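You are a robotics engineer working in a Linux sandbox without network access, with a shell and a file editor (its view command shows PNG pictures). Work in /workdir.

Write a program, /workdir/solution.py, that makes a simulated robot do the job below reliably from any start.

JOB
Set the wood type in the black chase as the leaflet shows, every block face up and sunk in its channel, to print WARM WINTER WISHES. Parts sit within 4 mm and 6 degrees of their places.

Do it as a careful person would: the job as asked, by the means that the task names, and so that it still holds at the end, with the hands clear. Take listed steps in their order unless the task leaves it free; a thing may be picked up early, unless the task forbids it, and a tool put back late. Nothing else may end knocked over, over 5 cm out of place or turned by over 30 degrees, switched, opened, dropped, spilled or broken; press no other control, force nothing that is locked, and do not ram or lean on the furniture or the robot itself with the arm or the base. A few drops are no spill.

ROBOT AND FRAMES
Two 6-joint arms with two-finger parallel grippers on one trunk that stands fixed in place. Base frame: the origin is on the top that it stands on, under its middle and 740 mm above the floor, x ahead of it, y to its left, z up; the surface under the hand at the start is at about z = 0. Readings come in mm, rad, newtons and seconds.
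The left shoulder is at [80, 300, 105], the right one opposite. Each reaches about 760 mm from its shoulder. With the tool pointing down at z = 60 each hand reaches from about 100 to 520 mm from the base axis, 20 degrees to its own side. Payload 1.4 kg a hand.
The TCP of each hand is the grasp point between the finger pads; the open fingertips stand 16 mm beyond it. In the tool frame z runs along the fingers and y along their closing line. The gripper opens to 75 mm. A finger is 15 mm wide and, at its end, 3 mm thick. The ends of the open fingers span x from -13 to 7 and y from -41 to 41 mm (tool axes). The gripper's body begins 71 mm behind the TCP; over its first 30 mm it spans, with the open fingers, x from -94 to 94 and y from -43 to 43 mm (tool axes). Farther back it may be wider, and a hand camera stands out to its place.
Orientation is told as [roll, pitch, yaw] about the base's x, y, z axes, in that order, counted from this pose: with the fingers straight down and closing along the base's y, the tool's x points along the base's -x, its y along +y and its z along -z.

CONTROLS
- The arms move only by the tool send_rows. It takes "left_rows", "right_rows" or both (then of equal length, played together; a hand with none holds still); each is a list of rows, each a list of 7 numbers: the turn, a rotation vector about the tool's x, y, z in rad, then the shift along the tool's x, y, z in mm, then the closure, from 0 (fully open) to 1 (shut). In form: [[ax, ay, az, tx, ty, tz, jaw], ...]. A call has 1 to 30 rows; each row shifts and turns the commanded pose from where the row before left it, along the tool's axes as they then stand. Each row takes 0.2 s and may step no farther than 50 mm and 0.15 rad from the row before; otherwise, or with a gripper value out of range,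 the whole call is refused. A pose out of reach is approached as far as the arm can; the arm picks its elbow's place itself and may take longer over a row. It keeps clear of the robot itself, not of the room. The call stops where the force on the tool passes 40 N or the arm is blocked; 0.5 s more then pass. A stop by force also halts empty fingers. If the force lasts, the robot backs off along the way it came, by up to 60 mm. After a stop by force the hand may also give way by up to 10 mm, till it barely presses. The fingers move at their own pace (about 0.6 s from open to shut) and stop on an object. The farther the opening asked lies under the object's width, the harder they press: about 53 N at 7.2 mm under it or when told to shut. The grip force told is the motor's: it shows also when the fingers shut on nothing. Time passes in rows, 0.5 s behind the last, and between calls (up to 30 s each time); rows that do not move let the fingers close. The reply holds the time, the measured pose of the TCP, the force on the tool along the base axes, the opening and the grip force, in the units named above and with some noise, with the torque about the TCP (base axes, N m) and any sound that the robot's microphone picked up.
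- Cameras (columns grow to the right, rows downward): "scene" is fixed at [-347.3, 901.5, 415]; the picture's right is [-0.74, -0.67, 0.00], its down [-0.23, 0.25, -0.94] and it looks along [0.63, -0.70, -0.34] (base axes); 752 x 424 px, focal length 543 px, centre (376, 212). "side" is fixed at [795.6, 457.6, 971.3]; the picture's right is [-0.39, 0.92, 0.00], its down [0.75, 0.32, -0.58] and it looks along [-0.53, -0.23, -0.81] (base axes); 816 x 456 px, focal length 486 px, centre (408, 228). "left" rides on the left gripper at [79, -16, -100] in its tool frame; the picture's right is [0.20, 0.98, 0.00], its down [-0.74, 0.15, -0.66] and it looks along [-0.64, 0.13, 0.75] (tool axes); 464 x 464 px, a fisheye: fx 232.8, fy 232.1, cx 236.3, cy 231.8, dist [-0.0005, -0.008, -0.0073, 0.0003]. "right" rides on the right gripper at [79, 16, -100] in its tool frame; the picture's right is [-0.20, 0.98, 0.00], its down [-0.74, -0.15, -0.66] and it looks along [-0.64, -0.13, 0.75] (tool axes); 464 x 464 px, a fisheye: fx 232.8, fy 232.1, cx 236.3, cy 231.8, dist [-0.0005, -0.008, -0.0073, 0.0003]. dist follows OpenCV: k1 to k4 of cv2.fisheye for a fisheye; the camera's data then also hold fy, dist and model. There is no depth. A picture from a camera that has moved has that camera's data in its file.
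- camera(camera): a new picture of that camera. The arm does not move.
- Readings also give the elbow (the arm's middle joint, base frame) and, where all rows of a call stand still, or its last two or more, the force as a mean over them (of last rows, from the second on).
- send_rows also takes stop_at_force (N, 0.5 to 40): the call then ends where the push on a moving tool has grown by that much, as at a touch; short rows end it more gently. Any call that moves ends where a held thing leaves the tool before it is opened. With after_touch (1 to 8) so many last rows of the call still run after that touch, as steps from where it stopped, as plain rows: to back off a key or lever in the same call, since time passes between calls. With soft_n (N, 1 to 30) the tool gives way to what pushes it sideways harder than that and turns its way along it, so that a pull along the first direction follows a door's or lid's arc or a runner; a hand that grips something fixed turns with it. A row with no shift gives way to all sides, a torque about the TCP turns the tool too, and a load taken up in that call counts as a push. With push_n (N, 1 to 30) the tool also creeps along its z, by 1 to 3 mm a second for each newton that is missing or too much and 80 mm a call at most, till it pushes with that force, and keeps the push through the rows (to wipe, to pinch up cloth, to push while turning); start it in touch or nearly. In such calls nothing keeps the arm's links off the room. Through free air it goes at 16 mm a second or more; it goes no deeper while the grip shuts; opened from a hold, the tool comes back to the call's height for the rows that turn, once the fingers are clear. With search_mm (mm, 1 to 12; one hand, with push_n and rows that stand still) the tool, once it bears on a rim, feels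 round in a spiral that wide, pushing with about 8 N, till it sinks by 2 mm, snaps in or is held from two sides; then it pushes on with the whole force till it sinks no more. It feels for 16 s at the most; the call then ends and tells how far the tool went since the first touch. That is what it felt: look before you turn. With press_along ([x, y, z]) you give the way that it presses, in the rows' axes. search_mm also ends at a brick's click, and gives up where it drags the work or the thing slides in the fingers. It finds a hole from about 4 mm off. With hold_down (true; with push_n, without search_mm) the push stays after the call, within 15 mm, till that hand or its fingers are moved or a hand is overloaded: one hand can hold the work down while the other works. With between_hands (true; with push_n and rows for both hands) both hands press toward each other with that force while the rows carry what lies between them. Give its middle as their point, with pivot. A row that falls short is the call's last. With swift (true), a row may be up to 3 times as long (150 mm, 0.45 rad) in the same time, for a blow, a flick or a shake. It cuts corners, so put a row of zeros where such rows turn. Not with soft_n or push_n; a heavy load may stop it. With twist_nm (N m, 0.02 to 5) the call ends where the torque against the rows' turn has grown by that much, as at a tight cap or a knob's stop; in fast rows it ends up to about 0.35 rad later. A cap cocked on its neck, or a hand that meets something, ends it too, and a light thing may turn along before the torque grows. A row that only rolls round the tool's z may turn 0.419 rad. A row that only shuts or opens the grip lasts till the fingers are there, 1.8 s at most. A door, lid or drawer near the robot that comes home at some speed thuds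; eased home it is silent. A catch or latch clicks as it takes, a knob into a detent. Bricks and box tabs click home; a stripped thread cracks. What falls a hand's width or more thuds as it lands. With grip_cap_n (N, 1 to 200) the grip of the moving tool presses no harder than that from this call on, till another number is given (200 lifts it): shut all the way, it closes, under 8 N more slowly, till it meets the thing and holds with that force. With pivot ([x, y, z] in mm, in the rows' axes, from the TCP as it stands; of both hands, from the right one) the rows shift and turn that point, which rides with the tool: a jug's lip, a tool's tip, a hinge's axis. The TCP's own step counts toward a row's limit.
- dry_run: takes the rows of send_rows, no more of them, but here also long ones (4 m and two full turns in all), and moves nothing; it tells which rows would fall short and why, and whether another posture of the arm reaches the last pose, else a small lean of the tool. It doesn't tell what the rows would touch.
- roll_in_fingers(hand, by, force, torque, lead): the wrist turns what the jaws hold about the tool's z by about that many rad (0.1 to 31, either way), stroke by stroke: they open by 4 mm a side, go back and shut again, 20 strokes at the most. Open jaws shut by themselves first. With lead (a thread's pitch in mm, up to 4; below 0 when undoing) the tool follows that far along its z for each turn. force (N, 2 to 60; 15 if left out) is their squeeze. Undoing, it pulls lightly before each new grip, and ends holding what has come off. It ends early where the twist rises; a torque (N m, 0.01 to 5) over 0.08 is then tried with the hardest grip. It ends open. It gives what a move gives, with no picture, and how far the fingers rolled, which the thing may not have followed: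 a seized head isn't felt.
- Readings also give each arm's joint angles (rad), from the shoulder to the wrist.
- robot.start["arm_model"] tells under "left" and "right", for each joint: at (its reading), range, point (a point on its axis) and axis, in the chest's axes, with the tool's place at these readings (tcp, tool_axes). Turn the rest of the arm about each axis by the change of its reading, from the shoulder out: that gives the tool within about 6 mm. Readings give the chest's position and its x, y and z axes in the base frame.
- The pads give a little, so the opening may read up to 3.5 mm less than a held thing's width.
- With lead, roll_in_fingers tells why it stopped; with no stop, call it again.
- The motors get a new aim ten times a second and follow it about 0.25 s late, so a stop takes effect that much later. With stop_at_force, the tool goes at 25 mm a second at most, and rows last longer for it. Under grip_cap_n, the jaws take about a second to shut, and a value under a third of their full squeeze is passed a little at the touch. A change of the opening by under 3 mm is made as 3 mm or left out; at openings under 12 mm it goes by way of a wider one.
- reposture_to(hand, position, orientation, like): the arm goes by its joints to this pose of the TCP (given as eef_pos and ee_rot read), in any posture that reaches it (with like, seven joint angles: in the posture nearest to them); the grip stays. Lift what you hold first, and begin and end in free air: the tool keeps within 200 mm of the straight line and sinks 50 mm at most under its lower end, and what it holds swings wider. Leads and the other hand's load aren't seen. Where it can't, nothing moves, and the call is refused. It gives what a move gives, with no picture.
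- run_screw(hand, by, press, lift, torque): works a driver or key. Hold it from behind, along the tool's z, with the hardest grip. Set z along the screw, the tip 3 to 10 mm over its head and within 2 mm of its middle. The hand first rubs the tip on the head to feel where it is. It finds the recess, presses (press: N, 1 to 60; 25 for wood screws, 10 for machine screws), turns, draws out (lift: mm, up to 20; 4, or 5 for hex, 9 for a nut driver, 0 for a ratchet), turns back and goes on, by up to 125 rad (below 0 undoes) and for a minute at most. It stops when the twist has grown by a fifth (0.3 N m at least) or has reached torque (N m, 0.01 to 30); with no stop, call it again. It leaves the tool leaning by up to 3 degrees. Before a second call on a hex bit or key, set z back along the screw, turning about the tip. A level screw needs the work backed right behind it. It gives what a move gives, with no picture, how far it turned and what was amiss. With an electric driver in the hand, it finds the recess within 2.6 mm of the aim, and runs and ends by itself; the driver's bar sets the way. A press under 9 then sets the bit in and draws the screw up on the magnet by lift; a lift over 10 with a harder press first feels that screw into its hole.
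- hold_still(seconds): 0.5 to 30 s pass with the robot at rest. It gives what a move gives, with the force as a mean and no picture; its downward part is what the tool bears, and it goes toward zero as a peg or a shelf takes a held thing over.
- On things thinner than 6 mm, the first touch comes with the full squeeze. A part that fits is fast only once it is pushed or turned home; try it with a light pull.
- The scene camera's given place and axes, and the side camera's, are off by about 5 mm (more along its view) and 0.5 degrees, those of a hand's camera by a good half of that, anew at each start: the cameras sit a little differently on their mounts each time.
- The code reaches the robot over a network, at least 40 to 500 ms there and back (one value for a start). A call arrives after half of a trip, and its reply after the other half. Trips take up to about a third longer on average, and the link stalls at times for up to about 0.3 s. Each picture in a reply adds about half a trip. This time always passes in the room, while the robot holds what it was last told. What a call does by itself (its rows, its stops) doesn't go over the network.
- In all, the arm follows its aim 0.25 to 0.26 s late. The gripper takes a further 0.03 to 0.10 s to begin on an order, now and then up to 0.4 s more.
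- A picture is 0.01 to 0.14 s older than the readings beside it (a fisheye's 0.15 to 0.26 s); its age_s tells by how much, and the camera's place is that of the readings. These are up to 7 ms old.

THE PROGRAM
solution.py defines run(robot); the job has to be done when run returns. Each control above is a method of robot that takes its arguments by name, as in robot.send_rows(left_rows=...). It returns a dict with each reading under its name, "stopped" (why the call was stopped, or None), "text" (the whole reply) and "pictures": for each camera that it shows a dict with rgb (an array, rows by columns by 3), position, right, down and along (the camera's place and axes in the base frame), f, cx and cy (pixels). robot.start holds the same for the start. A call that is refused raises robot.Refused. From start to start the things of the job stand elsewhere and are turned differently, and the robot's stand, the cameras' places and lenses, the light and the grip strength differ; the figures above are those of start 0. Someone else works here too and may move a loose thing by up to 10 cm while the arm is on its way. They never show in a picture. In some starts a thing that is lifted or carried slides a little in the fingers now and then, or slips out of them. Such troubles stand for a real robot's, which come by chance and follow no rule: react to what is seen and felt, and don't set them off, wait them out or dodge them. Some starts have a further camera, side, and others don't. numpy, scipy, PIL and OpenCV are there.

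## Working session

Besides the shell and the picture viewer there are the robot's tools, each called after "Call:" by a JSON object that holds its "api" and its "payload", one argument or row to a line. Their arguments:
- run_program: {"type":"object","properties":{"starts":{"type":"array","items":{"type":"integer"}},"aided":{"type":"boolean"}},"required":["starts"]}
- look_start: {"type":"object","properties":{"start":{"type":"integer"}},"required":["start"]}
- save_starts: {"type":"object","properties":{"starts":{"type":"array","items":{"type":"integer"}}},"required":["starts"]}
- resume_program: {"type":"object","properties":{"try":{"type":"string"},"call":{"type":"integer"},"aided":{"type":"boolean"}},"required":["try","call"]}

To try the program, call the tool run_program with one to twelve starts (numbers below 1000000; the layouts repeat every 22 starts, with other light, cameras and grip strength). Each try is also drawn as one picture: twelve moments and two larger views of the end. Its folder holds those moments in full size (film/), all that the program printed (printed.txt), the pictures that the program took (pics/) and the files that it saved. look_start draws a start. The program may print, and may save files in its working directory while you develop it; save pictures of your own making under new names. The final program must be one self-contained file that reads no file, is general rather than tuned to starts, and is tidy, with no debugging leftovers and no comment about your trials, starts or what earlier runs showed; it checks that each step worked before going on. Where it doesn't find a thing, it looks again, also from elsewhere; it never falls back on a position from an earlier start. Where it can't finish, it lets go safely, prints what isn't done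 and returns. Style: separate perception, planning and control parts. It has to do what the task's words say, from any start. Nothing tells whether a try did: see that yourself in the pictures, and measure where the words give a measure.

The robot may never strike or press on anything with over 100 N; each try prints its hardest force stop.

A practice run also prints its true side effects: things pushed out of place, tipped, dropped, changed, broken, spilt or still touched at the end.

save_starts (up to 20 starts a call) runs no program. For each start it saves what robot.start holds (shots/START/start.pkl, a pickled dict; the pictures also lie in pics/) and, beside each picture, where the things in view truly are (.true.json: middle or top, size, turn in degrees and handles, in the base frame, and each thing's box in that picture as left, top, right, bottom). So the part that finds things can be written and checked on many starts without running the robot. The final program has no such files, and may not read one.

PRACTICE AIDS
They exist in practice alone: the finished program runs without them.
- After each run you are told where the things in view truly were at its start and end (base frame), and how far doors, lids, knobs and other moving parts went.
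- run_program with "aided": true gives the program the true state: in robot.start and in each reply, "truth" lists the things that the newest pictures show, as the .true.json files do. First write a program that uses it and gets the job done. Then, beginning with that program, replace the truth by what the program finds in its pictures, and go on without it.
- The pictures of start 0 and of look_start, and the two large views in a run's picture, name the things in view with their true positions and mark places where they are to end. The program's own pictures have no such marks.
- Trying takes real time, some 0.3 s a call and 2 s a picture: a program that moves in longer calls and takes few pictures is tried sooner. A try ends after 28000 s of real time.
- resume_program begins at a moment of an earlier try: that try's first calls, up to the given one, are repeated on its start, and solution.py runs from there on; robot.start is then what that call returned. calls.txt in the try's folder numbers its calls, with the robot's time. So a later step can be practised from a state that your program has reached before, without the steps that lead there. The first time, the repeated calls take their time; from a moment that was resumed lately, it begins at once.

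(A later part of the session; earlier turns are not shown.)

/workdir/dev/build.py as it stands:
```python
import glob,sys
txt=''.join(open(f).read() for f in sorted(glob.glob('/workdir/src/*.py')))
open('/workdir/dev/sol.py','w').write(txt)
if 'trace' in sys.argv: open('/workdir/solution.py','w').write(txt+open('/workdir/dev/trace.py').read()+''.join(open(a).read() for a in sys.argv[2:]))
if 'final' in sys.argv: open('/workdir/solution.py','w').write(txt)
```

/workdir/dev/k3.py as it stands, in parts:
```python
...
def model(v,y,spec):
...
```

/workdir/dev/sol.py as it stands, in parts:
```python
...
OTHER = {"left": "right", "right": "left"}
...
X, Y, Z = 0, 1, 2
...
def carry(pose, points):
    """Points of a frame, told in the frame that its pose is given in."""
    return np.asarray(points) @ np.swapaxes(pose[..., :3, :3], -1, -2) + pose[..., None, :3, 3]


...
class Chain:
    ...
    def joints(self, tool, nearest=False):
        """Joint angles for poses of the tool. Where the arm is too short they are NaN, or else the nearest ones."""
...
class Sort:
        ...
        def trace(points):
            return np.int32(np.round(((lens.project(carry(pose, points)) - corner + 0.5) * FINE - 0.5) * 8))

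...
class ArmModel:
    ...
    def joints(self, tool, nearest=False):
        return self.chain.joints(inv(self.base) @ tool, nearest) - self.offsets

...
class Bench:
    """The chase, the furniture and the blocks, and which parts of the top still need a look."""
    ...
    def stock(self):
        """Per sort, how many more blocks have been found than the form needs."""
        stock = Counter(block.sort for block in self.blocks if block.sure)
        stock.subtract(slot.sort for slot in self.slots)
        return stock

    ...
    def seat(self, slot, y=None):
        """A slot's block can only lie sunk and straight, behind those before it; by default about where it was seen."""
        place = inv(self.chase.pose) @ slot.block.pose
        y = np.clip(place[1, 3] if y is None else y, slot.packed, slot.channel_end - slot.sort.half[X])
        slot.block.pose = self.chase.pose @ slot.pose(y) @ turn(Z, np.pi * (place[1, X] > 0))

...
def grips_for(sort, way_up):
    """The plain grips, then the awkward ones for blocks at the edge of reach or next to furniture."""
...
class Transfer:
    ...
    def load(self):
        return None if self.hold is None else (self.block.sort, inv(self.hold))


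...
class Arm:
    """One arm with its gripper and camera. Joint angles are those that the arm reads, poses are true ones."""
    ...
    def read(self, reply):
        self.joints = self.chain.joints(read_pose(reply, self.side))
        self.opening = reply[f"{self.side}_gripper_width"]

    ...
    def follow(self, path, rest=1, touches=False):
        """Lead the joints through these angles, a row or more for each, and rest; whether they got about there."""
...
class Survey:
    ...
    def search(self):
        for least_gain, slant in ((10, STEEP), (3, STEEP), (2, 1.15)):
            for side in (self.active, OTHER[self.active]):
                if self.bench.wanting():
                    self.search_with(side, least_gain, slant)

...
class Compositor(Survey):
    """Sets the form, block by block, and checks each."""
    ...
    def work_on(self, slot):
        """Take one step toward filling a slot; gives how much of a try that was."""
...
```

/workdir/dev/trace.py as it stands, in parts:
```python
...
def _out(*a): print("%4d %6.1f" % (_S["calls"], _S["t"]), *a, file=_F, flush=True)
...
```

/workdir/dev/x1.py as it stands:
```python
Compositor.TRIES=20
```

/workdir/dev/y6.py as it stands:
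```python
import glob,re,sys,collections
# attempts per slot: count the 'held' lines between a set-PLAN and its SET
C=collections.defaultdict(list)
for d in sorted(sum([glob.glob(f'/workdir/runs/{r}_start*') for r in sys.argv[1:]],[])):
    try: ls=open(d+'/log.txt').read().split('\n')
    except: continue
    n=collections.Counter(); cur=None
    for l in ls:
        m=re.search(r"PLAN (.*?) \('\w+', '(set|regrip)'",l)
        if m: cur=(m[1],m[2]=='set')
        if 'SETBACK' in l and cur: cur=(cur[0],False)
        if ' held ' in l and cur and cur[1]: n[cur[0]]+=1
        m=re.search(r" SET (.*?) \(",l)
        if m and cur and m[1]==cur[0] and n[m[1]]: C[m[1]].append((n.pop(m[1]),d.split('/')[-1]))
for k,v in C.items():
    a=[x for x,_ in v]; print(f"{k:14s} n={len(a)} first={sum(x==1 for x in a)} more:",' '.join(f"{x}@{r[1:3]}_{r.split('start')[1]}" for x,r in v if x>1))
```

```bash
cd /workdir; cat src/j_control.py; cd dev; python3 y6.py 031 032 033 034 035 036 | cut -c1-220
```

```text
# ======================================================================================
# Control
# ======================================================================================

class Setback(Exception):
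    """Something did not go as planned; another try may do it."""


class Blocked(Setback):
    """A move was not begun, as its way is not free."""


class Jammed(Setback):
    """Something is in the way in a channel."""


FINGERS_DOWN = np.diag([-1.0, 1.0, -1.0])  # the tool's axes when its orientation reads zero


def read_pose(reply, side):
    pose = shift(*reply[f"{side}_eef_pos"])
    pose[:3, :3] = Rotation.from_euler("xyz", reply[f"{side}_ee_rot"]).as_matrix() @ FINGERS_DOWN
    return pose


class Lead:
    """How far each joint's command has to lie ahead of its reading, for sag and friction; learnt from the moves."""

    FRICTION = np.array([3.5, 13, 8, 9, 8, 7]) * 1e-3
    SCATTER = 0.003

    def __init__(self, chain):
        self.chain = chain
        self.information = np.tile(np.diag(1 / np.square([0.006, 0.01, 0.003, 0.002])), (6, 1, 1))
        self.evidence = self.information[:, 2] * self.FRICTION[:, None]

    def terms(self, joints, pulling):
        twists = self.chain.twists(joints)
        lever = (twists[:3].T + np.cross(twists[3:].T, self.chain.tool(joints)[:3, 3]))[:, Z] / 300
        return np.stack([np.ones(6), lever, pulling, pulling * lever], 1)

    def needed(self, joints, pulling):
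        weights = np.linalg.solve(self.information, self.evidence[..., None])[..., 0]
        return (weights * self.terms(joints, pulling)).sum(1)

    def learn(self, command, joints, pulling, moved):
        terms = self.terms(joints, pulling) * moved[:, None] / self.SCATTER
        self.information += terms[:, :, None] * terms[:, None]
        self.evidence += terms * (command - joints)[:, None] / self.SCATTER


class Arm:
    """One arm with its gripper and camera. Joint angles are those that the arm reads, poses are true ones."""

    ROW_SHIFT, ROW_TURN, ROWS_A_CALL = 48.0, 0.145, 30
    LEAST_MOVE = 0.0015  # of a joint
    GREATEST_MISS = (0.02, 0.045, 0.045, 0.045, 0.045, 0.03)  # that sag and friction account for

    def __init__(self, robot, side):
        self.robot, self.side = robot, side
        self.model = ArmModel(side, robot.start["pictures"][side], read_pose(robot.start, side))
        self.chain = self.model.chain
        self.lead = Lead(self.chain)
        self.closure = 0.0
        self.barred = []  # poses, as read, that the robot has refused
        self.read(robot.start)
        self.command, self.pulling = self.joints.copy(), np.zeros(6)

    def read(self, reply):
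        self.joints = self.chain.joints(read_pose(reply, self.side))
        self.opening = reply[f"{self.side}_gripper_width"]

    @property
    def tool(self):
        return self.model.tool(self.joints)

    def look(self):
        return self.model.view(self.robot.camera(camera=self.side)["pictures"][self.side], self.opening)

    def anchor(self):
        """Rows are steps from the pose last commanded: make sure which that is. Only in free air."""
        pose = self.chain.tool(self.command)
        angles = Rotation.from_matrix(pose[:3, :3] @ FINGERS_DOWN).as_euler("xyz")
        try:
            self.read(self.robot.reposture_to(hand=self.side, position=pose[:3, 3].tolist(), orientation=angles.tolist()))
        except self.robot.Refused:
            self.guess_command()

    def guess_command(self):
        self.pulling = np.zeros(6)
        self.command = self.joints + self.lead.needed(self.joints, self.pulling)

    def rows(self, poses):
        return [[*np.roll(to_step(inv(a) @ b), 3).tolist(), self.closure] for a, b in zip(poses, poses[1:])]

    def still(self, count):
        return [[0.0] * 6 + [self.closure]] * count

    def rehearse(self, poses):
        """Ask the robot whether it would go through these commanded poses."""
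        poses = poses[np.unique(np.linspace(0, len(poses) - 1, self.ROWS_A_CALL + 1).round().astype(int))]
        try:
            verdict = self.robot.dry_run(**{f"{self.side}_rows": self.rows(poses)})["text"]
        except self.robot.Refused as refusal:
            raise Blocked("the way is too long") from refusal
        short = re.findall(r"\d+", verdict.split("(")[0]) if "fall short" in verdict else []
        if short and (int(short[0]) > 1 or int(short[-1]) == len(poses) - 1):
            self.barred += [poses[int(row)] for row in short]
            raise Blocked(f"the {self.side} arm would come too near the robot itself")

    def send(self, rows):
        for first in range(0, len(rows), self.ROWS_A_CALL):
            reply = self.robot.send_rows(**{f"{self.side}_rows": rows[first:first + self.ROWS_A_CALL]})
            self.read(reply)
            if reply["stopped"] or "out of reach" in reply["text"]:
                self.guess_command()
                raise Setback(f"the {self.side} arm stopped short: {reply['stopped'] or 'out of reach'}")

    def follow(self, path, rest=1, touches=False):
        """Lead the joints through these angles, a row or more for each, and rest; whether they got about there."""
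        command, pulling, reached, travelled = self.command, self.pulling, self.joints, np.zeros(6)
        poses = [self.chain.tool(command)]
        for joints in path:
            moves = np.abs(joints - reached) > self.LEAST_MOVE
            before, pulling = pulling, np.where(moves, np.sign(joints - reached), pulling)
            travelled = travelled * (pulling == before) + moves * np.abs(joints - reached)
            ahead = np.clip(joints + self.lead.needed(joints, pulling), Chain.LOW + 0.003, Chain.HIGH - 0.003)
            command, reached = np.where(moves, ahead, command), np.where(moves, joints, reached)
            first, last = poses[-1], self.chain.tool(command)
            step = to_step(inv(first) @ last)
            count = int(max(norm(step[:3]) / self.ROW_SHIFT, norm(step[3:]) / self.ROW_TURN)) + 1
            poses += [blend(first, last, part) for part in np.linspace(0, 1, count + 1)[1:]]
        if not touches:
            self.rehearse(np.array(poses))
        self.command, self.pulling = command, pulling
        self.send(self.rows(poses) + self.still(rest))
        arrived = (np.abs(self.joints - path[-1]) < self.GREATEST_MISS).all()
        if arrived and not touches:
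            self.lead.learn(command, self.joints, pulling, travelled > 0.015)
        return arrived

    def travel(self, path):
        """Go along a finely spaced way through free air at a brisk pace, easing in and out."""
        tools = self.chain.tool(path)
        turns = Rotation.from_matrix(tools[:, :3, :3])
        effort = np.maximum(norm(np.diff(tools[:, :3, 3], axis=0), axis=1) / 40,
                            (turns[:-1].inv() * turns[1:]).magnitude() / 0.125)
        effort = np.r_[0, np.cumsum(effort + 1e-9)]
        count = int(effort[-1]) + 1
        marks = np.unique(np.r_[0.35, np.arange(1, count + 1), count - 0.45, count - 0.12]) * effort[-1] / count
        if not self.follow(np.stack([np.interp(marks, effort, angles) for angles in path.T], 1), rest=2):
            self.anchor()

    def move(self, tools, **how):
        self.follow(self.model.joints(np.array(tools), nearest=True), **how)

    def glide(self, tool, step=9.0, **how):
        """Go straight to a pose."""
        start = self.tool
        count = int(norm((tool - start)[:3, 3]) / step) + 1
        self.move([blend(start, tool, part) for part in np.r_[np.arange(1, count), count - 0.3, count] / count], **how)

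    def miss(self, tool, tolerance):
        """How far the tool is off a pose, as a vector; if that is much, once it has stopped creeping."""
        for _ in range(4):
            before = self.tool
            if norm((before - tool)[:3, 3]) > tolerance:
                self.send(self.still(1))
            if norm((self.tool - before)[:3, 3]) < 1:
                break
        return (self.tool - tool)[:3, 3]

    def settle(self, tool, tolerance, tries=3, free=False):
        """Correct what is left of a move, more boldly in free air; gives the miss that remains."""
        goal = aim = self.model.joints(tool, nearest=True)
        for _ in range(tries):
            if norm(self.miss(tool, tolerance)) <= tolerance:
                break
            reach = 0.06 if free else 0.02
            aim = aim + 0.4 * np.clip(goal - self.joints, -reach, reach)
            self.follow([aim], touches=True)
            tolerance += 0.4
        return (self.tool - tool)[:3, 3]

    def set_opening(self, opening):
        closure = float(np.clip(1 - opening / FULL_OPENING, 0, 1))
        if closure != self.closure:
            self.closure = closure
            self.send(self.still(2))
far border     n=34 first=33 more: 4@34_94
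near border    n=34 first=32 more: 2@31_81 2@34_89
W of WINTER    n=33 first=33 more: 
I of WINTER    n=34 first=33 more: 2@33_72
* of *WARM*    n=48 first=46 more: 5@34_88 2@36_103
W of *WARM*    n=24 first=24 more: 
A of *WARM*    n=24 first=22 more: 2@35_101 2@35_97
R of *WARM*    n=24 first=23 more: 2@36_103
M of *WARM*    n=24 first=23 more: 2@36_103
N of WINTER    n=25 first=24 more: 2@35_96
T of WINTER    n=25 first=24 more: 2@34_94
E of WINTER    n=25 first=24 more: 2@35_97
R of WINTER    n=25 first=19 more: 2@34_88 5@34_89 2@35_110 8@36_103 5@36_111 2@36_113
W of WISHES    n=24 first=24 more: 
I of WISHES    n=24 first=22 more: 3@34_95 2@36_112
S of WISHES    n=47 first=43 more: 2@34_88 2@34_93 2@34_95 4@34_95
H of WISHES    n=24 first=21 more: 2@34_88 2@35_97 2@36_103
E of WISHES    n=24 first=23 more: 2@34_88
```

```bash
cd /workdir/dev; cat > z9.py <<'E'
import glob,re,sys,pickle,numpy as np
name,key,ch,pk=sys.argv[1],sys.argv[2],float(sys.argv[3]),float(sys.argv[4])
for d in sorted(sum([glob.glob(f'/workdir/runs/{r}_start*') for r in sys.argv[5:]],[])):
    try: ls=open(d+'/log.txt').read().split('\n'); D=pickle.load(open(d+'/trace.pkl','rb'))
    except Exception: continue
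    T={e[1]:e[6] for e in D if e[0]=='view'}; del D
    last=[t for t in T.values() if t][-1]
    bs=[x['centre'][1] for t in list(T.values())[-12:] if t for x in t if 'border' in x['name']]
    ch_=[x for t in T.values() if t for x in t if 'chase' in x['name']]
    cy=ch_[-1]['centre'][1] if ch_ else np.mean(bs)
    cur=None; mv=None; at=None
    for l in ls:
        m=re.search(r"PLAN (.*?) \('\w+', '(set|regrip)'",l)
        if m: cur=m[1]==name and m[2]=='set'
        if 'SETBACK' in l: cur=False
        m=re.search(r"mv (\w) (\d+) \[(.*?)\] err \[(.*?)\]",l)
        if m:
            mv=np.array(m[3].split(),float); err=np.array(m[4].split(),float)
            if at and int(m[2])>=16:
                h,b,e,mis=at; at=None
                print(d.split('/')[-1][1:].replace('start',''),m[1],'true y-packed at end %+.1f'%(b[1]-cy+mv[1]-h[1]-pk),'lag %+.1f'%err[1],'-> model err %+.1f'%(b[1]-cy+mv[1]-h[1]-pk-err[1]+3),'| x %+.1f lag %+.1f'%(b[0]-335-ch+mv[0]-h[0],err[0]),'| z err %+.1f'%err[2],'nb',e,'OK' if err[2]<5 else 'FAIL')
        if ' held ' in l and cur:
            t=T.get(int(l.split()[0])) or []
            b=[x['centre'] for x in t if x['name']==key and x['centre'][2]>30]
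            e=[round(x['centre'][1]-cy,1) for x in t if abs(x['centre'][0]-335-ch)<5 and x['centre'][2]<18 and 'block' in x['name'] and abs(x['centre'][1]-cy)<97]
            at=(mv,b[0],max(e,default=None),0) if b else None
E
python3 z9.py "R of WINTER" "letter r block" 0 72.4 033 034 035 036
```

```text
34_88 l true y-packed at end +0.1 lag +4.7 -> model err -1.6 | x -3.0 lag -2.6 | z err +8.5 nb 46.5 FAIL
34_88 l true y-packed at end +0.1 lag +4.0 -> model err -0.9 | x +1.0 lag +0.6 | z err -1.1 nb 45.5 OK
34_89 l true y-packed at end +1.2 lag +3.1 -> model err +1.1 | x -4.0 lag -3.9 | z err +7.7 nb 46.6 FAIL
34_89 l true y-packed at end +0.2 lag +3.1 -> model err +0.1 | x -4.0 lag -3.9 | z err +8.2 nb 53.6 FAIL
34_89 l true y-packed at end +0.2 lag +4.4 -> model err -1.2 | x -4.0 lag -3.5 | z err +9.4 nb 47.6 FAIL
34_89 l true y-packed at end +0.2 lag +4.1 -> model err -0.9 | x -1.0 lag -0.1 | z err -0.9 nb 45.6 OK
34_90 l true y-packed at end +0.1 lag +4.4 -> model err -1.3 | x +1.0 lag +1.9 | z err +1.1 nb 18.5 OK
34_91 r true y-packed at end +0.6 lag +2.6 -> model err +1.0 | x +0.0 lag +0.8 | z err +0.5 nb 18.0 OK
34_92 l true y-packed at end +1.6 lag +4.6 -> model err -0.0 | x +0.0 lag +0.3 | z err +1.0 nb 19.0 OK
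34_93 l true y-packed at end +1.1 lag +5.4 -> model err -1.3 | x +1.0 lag +1.4 | z err +1.0 nb 46.5 OK
34_94 l true y-packed at end -1.4 lag +2.5 -> model err -0.9 | x +0.0 lag -0.4 | z err +2.5 nb 47.0 OK
34_95 l true y-packed at end +0.1 lag +4.3 -> model err -1.2 | x +1.0 lag +1.0 | z err +0.4 nb 45.5 OK
35_100 l true y-packed at end +1.6 lag +4.4 -> model err +0.2 | x +2.0 lag +1.5 | z err +2.5 nb 47.0 OK
35_101 l true y-packed at end +1.6 lag +5.0 -> model err -0.4 | x +1.0 lag +1.1 | z err +1.4 nb 19.0 OK
35_101 l true y-packed at end +2.6 lag +4.6 -> model err +1.0 | x +1.0 lag +1.1 | z err +0.5 nb 19.0 OK
35_102 l true y-packed at end +0.6 lag +4.4 -> model err -0.8 | x -1.0 lag +0.8 | z err +1.2 nb 46.0 OK
35_110 l true y-packed at end +1.6 lag +3.9 -> model err +0.7 | x -3.0 lag -2.3 | z err +8.5 nb 48.0 FAIL
35_110 l true y-packed at end +0.6 lag +3.7 -> model err -0.1 | x +0.0 lag +1.0 | z err -0.2 nb 46.0 OK
35_96 r true y-packed at end +0.6 lag +3.7 -> model err -0.1 | x +1.0 lag +0.6 | z err +0.7 nb 18.0 OK
35_97 r true y-packed at end +1.6 lag +3.2 -> model err +1.4 | x +1.0 lag +0.9 | z err -0.2 nb 47.0 OK
35_98 l true y-packed at end +1.1 lag +4.4 -> model err -0.3 | x +0.0 lag +1.1 | z err +1.5 nb 18.5 OK
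35_99 r true y-packed at end -1.4 lag +3.1 -> model err -1.5 | x +1.0 lag +1.8 | z err +0.4 nb 46.0 OK
36_103 l true y-packed at end -0.4 lag +2.8 -> model err -0.2 | x -2.0 lag -1.3 | z err +8.3 nb 47.0 FAIL
36_103 l true y-packed at end -0.4 lag +1.9 -> model err +0.7 | x +4.0 lag +3.9 | z err +7.4 nb 50.0 FAIL
36_103 l true y-packed at end -0.4 lag +2.3 -> model err +0.3 | x -3.0 lag -1.7 | z err +8.1 nb 47.0 FAIL
36_103 l true y-packed at end +1.6 lag +3.6 -> model err +1.0 | x -6.0 lag -4.7 | z err +10.0 nb 52.0 FAIL
36_103 l true y-packed at end +5.6 lag +6.9 -> model err +1.7 | x +1.0 lag +2.9 | z err +9.0 nb 47.0 FAIL
36_103 l true y-packed at end +0.6 lag +2.8 -> model err +0.8 | x -5.0 lag -3.6 | z err +9.9 nb 47.0 FAIL
36_103 l true y-packed at end -0.4 lag +4.0 -> model err -1.4 | x -4.0 lag -3.9 | z err +9.9 nb 46.0 FAIL
36_103 l true y-packed at end -0.4 lag +3.7 -> model err -1.1 | x +1.0 lag +1.2 | z err +0.8 nb 45.0 OK
36_104 l true y-packed at end +1.1 lag +4.8 -> model err -0.7 | x +0.0 lag -0.2 | z err +0.9 nb 18.5 OK
36_105 l true y-packed at end +2.6 lag +4.2 -> model err +1.4 | x +0.0 lag +0.8 | z err +1.3 nb 19.0 OK
36_106 l true y-packed at end -0.4 lag +3.9 -> model err -1.3 | x -1.0 lag -0.6 | z err +2.8 nb 19.0 OK
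36_107 l true y-packed at end +2.6 lag +4.5 -> model err +1.1 | x +1.0 lag -0.0 | z err +0.8 nb 48.0 OK
36_111 l true y-packed at end +0.6 lag +3.0 -> model err +0.6 | x -5.0 lag -4.0 | z err +8.0 nb 48.0 FAIL
36_111 l true y-packed at end -0.4 lag +2.0 -> model err +0.6 | x +1.0 lag +2.5 | z err +8.2 nb 47.0 FAIL
36_111 l true y-packed at end -0.4 lag +2.0 -> model err +0.6 | x -4.0 lag -3.5 | z err +8.1 nb 48.0 FAIL
36_111 l true y-packed at end +1.6 lag +3.7 -> model err +0.9 | x -3.0 lag -3.4 | z err +9.8 nb 48.0 FAIL
36_111 l true y-packed at end +0.6 lag +4.0 -> model err -0.4 | x +1.0 lag -0.0 | z err +0.1 nb 46.0 OK
36_112 l true y-packed at end +0.1 lag +4.3 -> model err -1.2 | x +0.0 lag +0.3 | z err +3.6 nb 18.5 OK
36_113 r true y-packed at end +2.6 lag +3.4 -> model err +2.2 | x +1.0 lag +2.6 | z err +10.7 nb 19.0 FAIL
36_113 r true y-packed at end +0.6 lag +2.3 -> model err +1.3 | x +1.0 lag +1.0 | z err +0.1 nb 19.0 OK
```

```bash
cd /workdir/dev; sed -n 90,140p trace.py; cat > x11.py <<'E'

# practice: set one line only, then take the last block out and in again, with several ways of entering
import os as _os, random as _rnd
_V = dict(v=0)
_em0 = entry_moves
def entry_moves(slot, beside):
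    over, down, enter, close = _em0(slot, beside)
    v = _V["v"]
    if slot.closes_line and v:
        enter = [list(e) for e in enter]
        for k in range(-10, 0):
            enter[k][1] = slot.packed + (slot.slack / 3 if v in (1, 2) else -0.5)
        if v == 2:
            for k in range(-8, -3): enter[k][0] = 5.0
    return over, down, enter, close
STEPS = (STEPS[2],)
Bench.missing = lambda s: -s.stock()
def _set_form(self):
    tries = Counter(); slots = self.bench.slots; done = 0
    while done < 21 and sum(tries.values()) < 60:
        slot = next((s for s in slots if s.block is None), None)
        if slot is None:
            done += 1; _V["v"] = done % 4; _out("VARIANT", _V["v"])
            for s in slots[:-1]:
                self.bench.seat(s, s.packed)
            slots[-1].block = None
            if _V["v"] == 0 or done == 1:
                _V["f"] = {(side, g): _rnd.random() * 0.5 for side in OTHER for g in grips_for(slots[-1].sort, 0)[0]}
            self.planner.failures.update(_V["f"])
        else:
            tries[slot] += self.work_on(slot)
Compositor.set_form = _set_form
Compositor.justify = lambda *a: None
E
python3 build.py trace x1.py x11.py
```

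```text
_wrap(_G, "fit_stray", lambda r, e, sort, *a: _out("  stray", sort.name, round(r[0], 2), _p(r[1])))
_wrap(Compositor, "look_anew", None, lambda *a: _out("LOOK ANEW"))
_wrap(Compositor, "recover", None, lambda *a: _out("SETBACK", _tb.format_exc().strip().split("\n")[-1]))
_run = run
def run(robot):
    t = _tm.process_time()
    try: _run(_Robot(robot))
    except BaseException: _out(_tb.format_exc()); raise
    finally:
        _out("END cpu", round(_tm.process_time() - t), "pics", _S["pics"], "rss", __import__("resource").getrusage(0).ru_maxrss // 1000); _pk.dump(_D, open("trace.pkl", "wb"))
```

Call:
{"api": "run_program", "payload": {
  "starts": [103,111,110,113],
  "aided": true
}}

```text
start 103: the program ran to its end; ended at 1049 s after 875 calls; force stops 0; side effects: none; picture: runs/037_start103/film.png
truly, at the start (base frame, mm): diamond border block middle [472.0, 538.0, 12.0], turned -120.0 degrees; diamond border block middle [431.0, -98.0, 12.0], turned -88.0 degrees; star block middle [233.0, -211.0, 12.0], turned -85.0 degrees; letter w block middle [377.0, 36.0, 12.0], turned -72.0 degrees; letter a block middle [105.0, 97.0, 12.0], turned 63.0 degrees; letter r block middle [306.0, 524.0, 12.0], turned 157.0 degrees; letter m block middle [322.0, 458.0, 12.0], turned -82.0 degrees; star block middle [287.0, -12.0, 12.0], turned 175.0 degrees; letter w block middle [266.0, 638.0, 12.0], turned -165.0 degrees; letter i block middle [219.0, -62.0, 12.0], turned 152.0 degrees; letter n block middle [293.0, 71.0, 12.0], turned -101.0 degrees; letter t block middle [201.0, 40.0, 12.0], turned 67.0 degrees; letter e block middle [217.0, 462.0, 12.0], turned -27.0 degrees; letter r block middle [137.0, 576.0, 12.0], turned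 91.0 degrees; letter w block middle [324.0, 388.0, 12.0], turned 31.0 degrees; letter i block middle [153.0, 205.0, 12.0], turned -58.0 degrees
truly, at the end (base frame, mm): diamond border block middle [472.0, 538.0, 12.0], turned -120.0 degrees; diamond border block middle [431.0, -98.0, 12.0], turned -88.0 degrees; star block middle [233.0, -211.0, 12.0], turned -85.0 degrees; letter w block middle [377.0, 36.0, 12.0], turned -72.0 degrees; letter a block middle [105.0, 97.0, 12.0], turned 63.0 degrees; letter r block middle [306.0, 524.0, 12.0], turned 157.0 degrees; letter m block middle [322.0, 458.0, 12.0], turned -82.0 degrees; star block middle [287.0, -12.0, 12.0], turned 175.0 degrees; letter w block middle [266.0, 638.0, 12.0], turned -165.0 degrees; letter i block middle [219.0, -62.0, 12.0], turned 152.0 degrees; letter n block middle [334.0, 206.0, 15.0], turned -90.0 degrees; letter t block middle [335.0, 238.0, 15.0], turned -90.0 degrees; letter e block middle [334.0, 265.0, 15.0], turned -90.0 degrees; letter r block middle [335.0, 296.0, 15.0], turned -90.0 degrees; letter w block middle [335.0, 151.0, 15.0], turned -90.0 degrees; letter i block middle [334.0, 181.0, 15.0], turned 90.0 degrees
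The form is set.

start 111: the program ran to its end; ended at 1259 s after 1063 calls; force stops 0; side effects: none; picture: runs/037_start111/film.png
truly, at the start (base frame, mm): diamond border block middle [543.0, 380.0, 12.0], turned 179.0 degrees; diamond border block middle [399.0, -280.0, 12.0], turned -57.0 degrees; star block middle [298.0, -277.0, 12.0], turned 35.0 degrees; letter w block middle [355.0, -65.0, 12.0], turned 114.0 degrees; letter a block middle [233.0, -182.0, 12.0], turned 38.0 degrees; letter r block middle [284.0, 448.0, 12.0], turned 153.0 degrees; letter m block middle [203.0, 404.0, 12.0], turned 4.0 degrees; star block middle [451.0, -107.0, 12.0], turned -67.0 degrees; letter w block middle [347.0, 360.0, 12.0], turned -98.0 degrees; letter i block middle [108.0, -167.0, 12.0], turned -178.0 degrees; letter n block middle [34.0, -109.0, 12.0], turned -107.0 degrees; letter t block middle [447.0, -32.0, 12.0], turned -148.0 degrees; letter e block middle [429.0, 333.0, 12.0], turned -61.0 degrees; letter r block middle [319.0, 506.0, 12.0], turned 116.0 degrees; letter w block middle [477.0, 474.0, 12.0], turned -73.0 degrees; letter i block middle [398.0, 489.0, 12.0], turned 57.0 degrees
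truly, at the end (base frame, mm): diamond border block middle [543.0, 380.0, 12.0], turned 179.0 degrees; diamond border block middle [399.0, -280.0, 12.0], turned -57.0 degrees; star block middle [298.0, -277.0, 12.0], turned 35.0 degrees; letter w block middle [355.0, -65.0, 12.0], turned 114.0 degrees; letter a block middle [233.0, -182.0, 12.0], turned 38.0 degrees; letter r block middle [335.0, 196.0, 15.0], turned -90.0 degrees; letter m block middle [203.0, 404.0, 12.0], turned 4.0 degrees; star block middle [451.0, -107.0, 12.0], turned -67.0 degrees; letter w block middle [335.0, 51.0, 15.0], turned -90.0 degrees; letter i block middle [108.0, -167.0, 12.0], turned -178.0 degrees; letter n block middle [335.0, 106.0, 15.0], turned -90.0 degrees; letter t block middle [335.0, 138.0, 15.0], turned -90.0 degrees; letter e block middle [335.0, 165.0, 15.0], turned -90.0 degrees; letter r block middle [319.0, 506.0, 12.0], turned 116.0 degrees; letter w block middle [477.0, 474.0, 12.0], turned -73.0 degrees; letter i block middle [335.0, 81.0, 15.0], turned -90.0 degrees
R of WINTER: the block does not go in; trying again
R of WINTER: the block does not go in; trying again
The form is set.

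start 110: the program ran to its end; ended at 1028 s after 803 calls; force stops 0; side effects: none; picture: runs/037_start110/film.png
truly, at the start (base frame, mm): diamond border block middle [473.0, 450.0, 12.0], turned 95.0 degrees; diamond border block middle [554.0, -57.0, 12.0], turned -165.0 degrees; star block middle [79.0, 70.0, 12.0], turned 171.0 degrees; letter w block middle [216.0, -87.0, 12.0], turned 107.0 degrees; letter a block middle [159.0, -198.0, 12.0], turned 152.0 degrees; letter r block middle [353.0, 381.0, 12.0], turned -140.0 degrees; letter m block middle [155.0, 391.0, 12.0], turned 106.0 degrees; star block middle [301.0, 32.0, 12.0], turned 167.0 degrees; letter w block middle [437.0, 632.0, 12.0], turned 71.0 degrees; letter i block middle [156.0, 11.0, 12.0], turned 41.0 degrees; letter n block middle [404.0, -95.0, 12.0], turned -114.0 degrees; letter t block middle [134.0, -107.0, 12.0], turned 67.0 degrees; letter e block middle [262.0, 366.0, 12.0], turned -81.0 degrees; letter r block middle [299.0, 481.0, 12.0], turned 14.0 degrees; letter w block middle [188.0, 458.0, 12.0], turned 35.0 degrees; letter i block middle [269.0, 635.0, 12.0], turned 7.0 degrees
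truly, at the end (base frame, mm): diamond border block middle [473.0, 450.0, 12.0], turned 95.0 degrees; diamond border block middle [554.0, -57.0, 12.0], turned -165.0 degrees; star block middle [79.0, 70.0, 12.0], turned 171.0 degrees; letter w block middle [335.0, 151.0, 15.0], turned -90.0 degrees; letter a block middle [159.0, -198.0, 12.0], turned 152.0 degrees; letter r block middle [335.0, 296.0, 15.0], turned -90.0 degrees; letter m block middle [155.0, 391.0, 12.0], turned 106.0 degrees; star block middle [301.0, 32.0, 12.0], turned 167.0 degrees; letter w block middle [437.0, 632.0, 12.0], turned 71.0 degrees; letter i block middle [335.0, 181.0, 15.0], turned 90.0 degrees; letter n block middle [335.0, 206.0, 15.0], turned -90.0 degrees; letter t block middle [335.0, 238.0, 15.0], turned -90.0 degrees; letter e block middle [336.0, 265.0, 15.0], turned -90.0 degrees; letter r block middle [299.0, 481.0, 12.0], turned 14.0 degrees; letter w block middle [188.0, 458.0, 12.0], turned 35.0 degrees; letter i block middle [269.0, 635.0, 12.0], turned 7.0 degrees
The form is set.

start 113: the program ran to its end; ended at 988 s after 807 calls; force stops 0; side effects: none; picture: runs/037_start113/film.png
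truly, at the start (base frame, mm): diamond border block middle [408.0, 126.0, 12.0], turned -4.0 degrees; diamond border block middle [520.0, -508.0, 12.0], turned 105.0 degrees; star block middle [67.0, -443.0, 12.0], turned 20.0 degrees; letter w block middle [272.0, -385.0, 12.0], turned 116.0 degrees; letter a block middle [164.0, -376.0, 12.0], turned 120.0 degrees; letter r block middle [157.0, -120.0, 12.0], turned -126.0 degrees; letter m block middle [219.0, 67.0, 12.0], turned 127.0 degrees; star block middle [332.0, -517.0, 12.0], turned -122.0 degrees; letter w block middle [186.0, 145.0, 12.0], turned 5.0 degrees; letter i block middle [351.0, -361.0, 12.0], turned 115.0 degrees; letter n block middle [143.0, -267.0, 12.0], turned 163.0 degrees; letter t block middle [303.0, -450.0, 12.0], turned -125.0 degrees; letter e block middle [195.0, 219.0, 12.0], turned -81.0 degrees; letter r block middle [223.0, -15.0, 12.0], turned -70.0 degrees; letter w block middle [461.0, 29.0, 12.0], turned -175.0 degrees; letter i block middle [85.0, -70.0, 12.0], turned 170.0 degrees
truly, at the end (base frame, mm): diamond border block middle [408.0, 126.0, 12.0], turned -4.0 degrees; diamond border block middle [520.0, -508.0, 12.0], turned 105.0 degrees; star block middle [67.0, -443.0, 12.0], turned 20.0 degrees; letter w block middle [335.0, -249.0, 15.0], turned -90.0 degrees; letter a block middle [164.0, -376.0, 12.0], turned 120.0 degrees; letter r block middle [334.0, -104.0, 15.0], turned -90.0 degrees; letter m block middle [219.0, 67.0, 12.0], turned 127.0 degrees; star block middle [332.0, -517.0, 12.0], turned -122.0 degrees; letter w block middle [186.0, 145.0, 12.0], turned 5.0 degrees; letter i block middle [335.0, -219.0, 15.0], turned -90.0 degrees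; letter n block middle [335.0, -194.0, 15.0], turned -90.0 degrees; letter t block middle [335.0, -162.0, 15.0], turned -90.0 degrees; letter e block middle [195.0, 219.0, 12.0], turned -81.0 degrees; letter r block middle [223.0, -15.0, 12.0], turned -70.0 degrees; letter w block middle [461.0, 29.0, 12.0], turned -175.0 degrees; letter i block middle [85.0, -70.0, 12.0], turned 170.0 degrees
The form is set.
```

```bash
cd /workdir/dev; cat > z10.py <<'E'
import glob,re,sys,collections,numpy as np
for d in sorted(sum([glob.glob(f'/workdir/runs/{r}_start*') for r in sys.argv[1:]],[])):
    R=collections.defaultdict(list); v=None; g=''
    for l in open(d+'/log.txt'):
        m=re.search(r"VARIANT (\d)",l)
        if m: v=int(m[1]); R[v].append('|')
        m=re.search(r"PLAN.*'grip', '\(.*\| ([-\d.]+) ([-\d.]+) ([-\d.]+)",l)
        if m and v is not None: R[v].append(f"t{float(m[2]):.0f}{'f' if abs(float(m[3]))>90 else ''}:")
        m=re.search(r"mv (\w) (\d+) \[(.*?)\] err \[(.*?)\].* T$",l)
        if m and v is not None and int(m[2])>=16:
            e=np.array(m[4].split(),float); R[v].append(f"{e[2]:.0f}" if e[2]<5 else f"X({e[0]:.0f},{e[1]:.0f})")
    print(d.split('/')[-1])
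    for v in sorted(R): print('  ',v,' '.join(R[v]))
E
python3 z10.py 037
```

```text
037_start103
   0 | t0f: X(-3,4) 1 | t0: X(-4,2) -2 | t0f: X(-3,3) 2 | t0f: X(-4,4) 0 | t0: X(-3,2) -1
   1 | t0f: X(-1,1) 0 | t0f: X(-3,1) -1 | t0: X(-3,-1) -1 | t0f: X(-2,2) 0 | t0f: 0 |
   2 | t0f: X(-2,1) -1 | t0f: X(-3,1) -1 | t0: X(-3,-2) 0 | t0f: 1 | t0f: -0
   3 | t0f: X(-4,2) -1 | t0f: X(-4,2) -0 | t0: X(-3,-0) -0 | t0f: X(-2,2) -1 | t0f: 1
037_start110
   0 | t0f: X(-1,2) -2 | t0: X(-1,3) -2 | t0f: 1 | t0: -1 | t0f: X(-3,2) -2
   1 | t0f: -1 | t0f: 0 | t0: -0 | t0f: -1 | t0: -1 |
   2 | t0f: -2 | t0f: -0 | t0: 0 | t0f: -0 | t0: 0
   3 | t0f: -1 | t0f: X(-2,2) -0 | t0: X(-2,1) -1 | t0f: -1 | t0: X(-0,2) -1
037_start111
   0 | t0f: X(-5,4) 0 | t0: X(-3,3) X(2,6) X(-2,6) t0f: X(-4,4) 0 | t-9: X(-3,2) -1 | t0: X(-3,2) X(2,2) X(-4,2) t0f: X(-1,4) 1 | t0f: 2
   1 | t0f: -0 | t0f: X(-2,1) X(-3,1) -2 | t0: X(-2,0) -1 | t-9: X(-3,-1) -0 | t0: 0 |
   2 | t0f: -1 | t0f: X(-2,1) -1 | t0: X(-2,-1) -1 | t-9: X(-2,-1) -1 | t0: 1
   3 | t0f: X(-3,2) -0 | t0f: X(-3,1) X(-5,2) -2 | t0: X(-4,-1) 0 | t-9: X(-4,-0) -0 | t0: 2
037_start113
   0 | t-9: 1 | t0: 1 | t0: 2 | t0: 0 | t0: 1
   1 | t0: 1 | t-9: 1 | t0: 1 | t0: 0 | t0: 0 |
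   2 | t0: 1 | t-9: 1 | t0: 2 | t0: 0 | t0: -1
   3 | t0: -0 | t-9: 1 | t0: 1 | t0: 1 | t0: -1
```

```bash
cd /workdir/dev; cat > x12.py <<'E'

# practice: as x11, but the way into the channel is sent row by row
_ep = entry_pose
def entry_pose(slot, turned, wall, *m):
    _V["last"] = (slot, turned, wall); return _ep(slot, turned, wall, *m)
_mv = Arm.move
def _move(self, tools, **how):
    if len(tools) < 16 or not how.get("touches"): return _mv(self, tools, **how)
    _out("WALL", _V["last"][2])
    for k, tool in enumerate(tools[:-1]):
        self.follow(self.model.joints(np.array([tool]), nearest=True), rest=0, touches=True)
        e = self.tool[:3, 3] - tool[:3, 3]; r = np.degrees(Rotation.from_matrix(self.tool[:3, :3] @ tool[:3, :3].T).as_rotvec())
        tip = carry(self.tool, [(0, 0, 26.5)])[0] - carry(tool, [(0, 0, 26.5)])[0]
        _out("ROW", k, "foot err", tip.round(1), "rot", r.round(1), "F", _S["last"][self.side + "_force"])
    _mv(self, [tools[-1]] * 16 if False else tools[-1:], **how); _out("ENDZ", (self.tool - tools[-1])[:3, 3].round(1))
Arm.move = _move
E
sed -i 's/while done < 21/while done < _N/; s/_V\["v"\] = done % 4/_V["v"] = done % _M/; s/^_V = dict(v=0)/_V = dict(v=0); _N, _M = 7, 2/' x11.py; python3 build.py trace x1.py x11.py x12.py
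```

```text
(no output)
```

Call:
{"api": "run_program", "payload": {
  "starts": [103,111],
  "aided": true
}}

```text
start 103: the program ran to its end; ended at 639 s after 594 calls; force stops 0; side effects: none; picture: runs/038_start103/film.png
truly, at the start (base frame, mm): diamond border block middle [472.0, 538.0, 12.0], turned -120.0 degrees; diamond border block middle [431.0, -98.0, 12.0], turned -88.0 degrees; star block middle [233.0, -211.0, 12.0], turned -85.0 degrees; letter w block middle [377.0, 36.0, 12.0], turned -72.0 degrees; letter a block middle [105.0, 97.0, 12.0], turned 63.0 degrees; letter r block middle [306.0, 524.0, 12.0], turned 157.0 degrees; letter m block middle [322.0, 458.0, 12.0], turned -82.0 degrees; star block middle [287.0, -12.0, 12.0], turned 175.0 degrees; letter w block middle [266.0, 638.0, 12.0], turned -165.0 degrees; letter i block middle [219.0, -62.0, 12.0], turned 152.0 degrees; letter n block middle [293.0, 71.0, 12.0], turned -101.0 degrees; letter t block middle [201.0, 40.0, 12.0], turned 67.0 degrees; letter e block middle [217.0, 462.0, 12.0], turned -27.0 degrees; letter r block middle [137.0, 576.0, 12.0], turned 91.0 degrees; letter w block middle [324.0, 388.0, 12.0], turned 31.0 degrees; letter i block middle [153.0, 205.0, 12.0], turned -58.0 degrees
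truly, at the end (base frame, mm): diamond border block middle [472.0, 538.0, 12.0], turned -120.0 degrees; diamond border block middle [431.0, -98.0, 12.0], turned -88.0 degrees; star block middle [233.0, -211.0, 12.0], turned -85.0 degrees; letter w block middle [377.0, 36.0, 12.0], turned -72.0 degrees; letter a block middle [105.0, 97.0, 12.0], turned 63.0 degrees; letter r block middle [335.0, 294.0, 15.0], turned -91.0 degrees; letter m block middle [322.0, 458.0, 12.0], turned -82.0 degrees; star block middle [287.0, -12.0, 12.0], turned 175.0 degrees; letter w block middle [266.0, 638.0, 12.0], turned -165.0 degrees; letter i block middle [335.0, 181.0, 15.0], turned 90.0 degrees; letter n block middle [335.0, 206.0, 15.0], turned -90.0 degrees; letter t block middle [335.0, 238.0, 15.0], turned -90.0 degrees; letter e block middle [335.0, 265.0, 15.0], turned -90.0 degrees; letter r block middle [378.0, 390.0, 12.0], turned 179.0 degrees; letter w block middle [335.0, 151.0, 15.0], turned -90.0 degrees; letter i block middle [153.0, 205.0, 12.0], turned -58.0 degrees
R of WINTER: the block does not go in; trying again
The form is set.

start 111: the program ran to its end; ended at 668 s after 632 calls; force stops 0; side effects: none; picture: runs/038_start111/film.png
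truly, at the start (base frame, mm): diamond border block middle [543.0, 380.0, 12.0], turned 179.0 degrees; diamond border block middle [399.0, -280.0, 12.0], turned -57.0 degrees; star block middle [298.0, -277.0, 12.0], turned 35.0 degrees; letter w block middle [355.0, -65.0, 12.0], turned 114.0 degrees; letter a block middle [233.0, -182.0, 12.0], turned 38.0 degrees; letter r block middle [284.0, 448.0, 12.0], turned 153.0 degrees; letter m block middle [203.0, 404.0, 12.0], turned 4.0 degrees; star block middle [451.0, -107.0, 12.0], turned -67.0 degrees; letter w block middle [347.0, 360.0, 12.0], turned -98.0 degrees; letter i block middle [108.0, -167.0, 12.0], turned -178.0 degrees; letter n block middle [34.0, -109.0, 12.0], turned -107.0 degrees; letter t block middle [447.0, -32.0, 12.0], turned -148.0 degrees; letter e block middle [429.0, 333.0, 12.0], turned -61.0 degrees; letter r block middle [319.0, 506.0, 12.0], turned 116.0 degrees; letter w block middle [477.0, 474.0, 12.0], turned -73.0 degrees; letter i block middle [398.0, 489.0, 12.0], turned 57.0 degrees
truly, at the end (base frame, mm): diamond border block middle [543.0, 380.0, 12.0], turned 179.0 degrees; diamond border block middle [399.0, -280.0, 12.0], turned -57.0 degrees; star block middle [298.0, -277.0, 12.0], turned 35.0 degrees; letter w block middle [355.0, -65.0, 12.0], turned 114.0 degrees; letter a block middle [233.0, -182.0, 12.0], turned 38.0 degrees; letter r block middle [335.0, 196.0, 15.0], turned -90.0 degrees; letter m block middle [203.0, 404.0, 12.0], turned 4.0 degrees; star block middle [451.0, -107.0, 12.0], turned -67.0 degrees; letter w block middle [335.0, 51.0, 15.0], turned -90.0 degrees; letter i block middle [108.0, -167.0, 12.0], turned -178.0 degrees;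 letter n block middle [336.0, 106.0, 15.0], turned -90.0 degrees; letter t block middle [336.0, 138.0, 15.0], turned -90.0 degrees; letter e block middle [335.0, 165.0, 15.0], turned -90.0 degrees; letter r block middle [319.0, 506.0, 12.0], turned 116.0 degrees; letter w block middle [477.0, 474.0, 12.0], turned -73.0 degrees; letter i block middle [336.0, 81.0, 15.0], turned -90.0 degrees
The form is set.
```

```bash
cd /workdir/dev; for s in 103 111; do grep "WALL\|ENDZ\|VARIANT" ../runs/038_start$s/log.txt | cut -c13- | tr '\n' ' ' | sed 's/VARIANT/\nV/g'; echo; done; grep "WALL\|ENDZ\|VARIANT\|ROW" ../runs/038_start103/log.txt | cut -c13- | awk '/VARIANT/{n++} n==1' | head -38
```

```text
WALL 1 ENDZ [-2.1  3.7  9.7] WALL -1 ENDZ [-0.3  2.3  0.4] 
V 1 WALL 1 ENDZ [-0.1  1.1  0.2] 
V 0 WALL 1 ENDZ [-0.8  3.8 -0.2] 
V 1 WALL 1 ENDZ [-0.4  0.5  1.5] 
V 0 WALL 1 ENDZ [-0.1  2.6  2. ] 
V 1 WALL 1 ENDZ [ 0.4  0.4 -0.4] 
V 0 WALL 1 ENDZ [-1.1  1.4  9.7] WALL -1 ENDZ [2.7 1.  8.7] WALL 1 ENDZ [0.3 3.1 1. ] 
V 1 
WALL 1 ENDZ [-2.4  2.3  9.3] WALL -1 ENDZ [-0.2  2.3 -0.3] 
V 1 WALL 1 ENDZ [-0.5 -1.7 -0.8] 
V 0 WALL -1 ENDZ [-1.2  4.  -1.1] 
V 1 WALL 1 ENDZ [-0.3  0.1 -1.7] 
V 0 WALL 1 ENDZ [-2.5  1.2  9.1] WALL -1 ENDZ [ 0.2  2.3 -1.6] 
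V 1 WALL 1 ENDZ [-1.6 -0.6  9.1] WALL -1 ENDZ [-0.3  0.6 -1.3] 
V 0 WALL 1 ENDZ [-3.5  0.9  9. ] WALL -1 ENDZ [1.  1.9 0.7] 
V 1 
VARIANT 1
WALL 1
ROW 0 foot err [0.3 0.9 0.3] rot [0.1 0.1 0.3] F [1.3, 0.8, -0.1]
ROW 1 foot err [-0.3  1.1  0.2] rot [0.1 0.1 0.1] F [1.7, 0.6, 0.2]
ROW 2 foot err [-0.2  3.7  0.1] rot [ 0.6 -0.   0.4] F [-6.3, 5.1, -2.2]
ROW 3 foot err [1.  4.1 0.4] rot [0.6 0.2 0. ] F [-0.3, 1.1, -0.3]
ROW 4 foot err [-0.5  4.4  1.7] rot [0.8 0.1 0.4] F [8.1, 1.3, 0.6]
ROW 5 foot err [-0.9  4.1  1.8] rot [0.7 0.1 0.3] F [0.2, 2.9, 4.3]
ROW 6 foot err [-0.9  4.3  2.8] rot [0.7 0.1 0.3] F [0.0, 1.0, 4.4]
ROW 7 foot err [-1.1  1.9  2.5] rot [0.7 0.2 0.3] F [-3.0, -0.7, 4.4]
ROW 8 foot err [-3.7  2.3  2.8] rot [0.4 0.9 0. ] F [-0.3, -0.7, 3.8]
ROW 9 foot err [-4.4  1.8  0.8] rot [ 0.4  1.1 -0. ] F [-6.5, 1.5, -1.7]
ROW 10 foot err [-4.4  2.2  1.6] rot [ 0.5  1.1 -0. ] F [-3.4, 1.1, -2.2]
ROW 11 foot err [-3.8  1.3  0.2] rot [0.3 1.2 0.1] F [5.8, -0.7, -0.2]
ROW 12 foot err [-3.3  0.9 -0.3] rot [ 0.4  1.  -0. ] F [4.3, 0.5, 1.5]
ROW 13 foot err [-3.   1.  -0.9] rot [0.  0.8 0. ] F [5.2, -0.1, 1.0]
ROW 14 foot err [-2.2  0.9  0.5] rot [-0.   0.7  0.1] F [6.2, -1.0, 0.3]
ROW 15 foot err [-1.5  0.6  0.7] rot [0.  0.4 0.1] F [6.4, 1.3, 0.7]
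ENDZ [-0.1  1.1  0.2]
```

```bash
cd /workdir/dev; python3 - <<'E'
import re
for s in (103,111):
    A=[];v=0
    for l in open(f'../runs/038_start{s}/log.txt'):
        if 'VARIANT' in l: v=l.split()[-1]
        if 'WALL' in l: A.append([v,l.split()[-1],[]])
        m=re.search(r'ROW (\d+) foot err \[(.*?)\] rot \[(.*?)\]',l)
        if m: A[-1][2].append([float(x) for x in (m[2]+' '+m[3]).split()])
        if 'ENDZ' in l: A[-1].append(float(l.split()[-1].strip(']')))
    for v,w,R,z in A:
        print(s,'v',v,'w',w.rjust(2),'FAIL' if z>5 else 'ok  ','x',' '.join(f"{r[0]:4.1f}" for r in R[4:]),'| z',' '.join(f"{r[2]:4.1f}" for r in R[4:]),'| pitch',' '.join(f"{r[4]:.1f}" for r in R[6:14:3]))
E
```

```text
Traceback (most recent call last):
  File "<stdin>", line 9, in <module>
ValueError: could not convert string to float: ''
```

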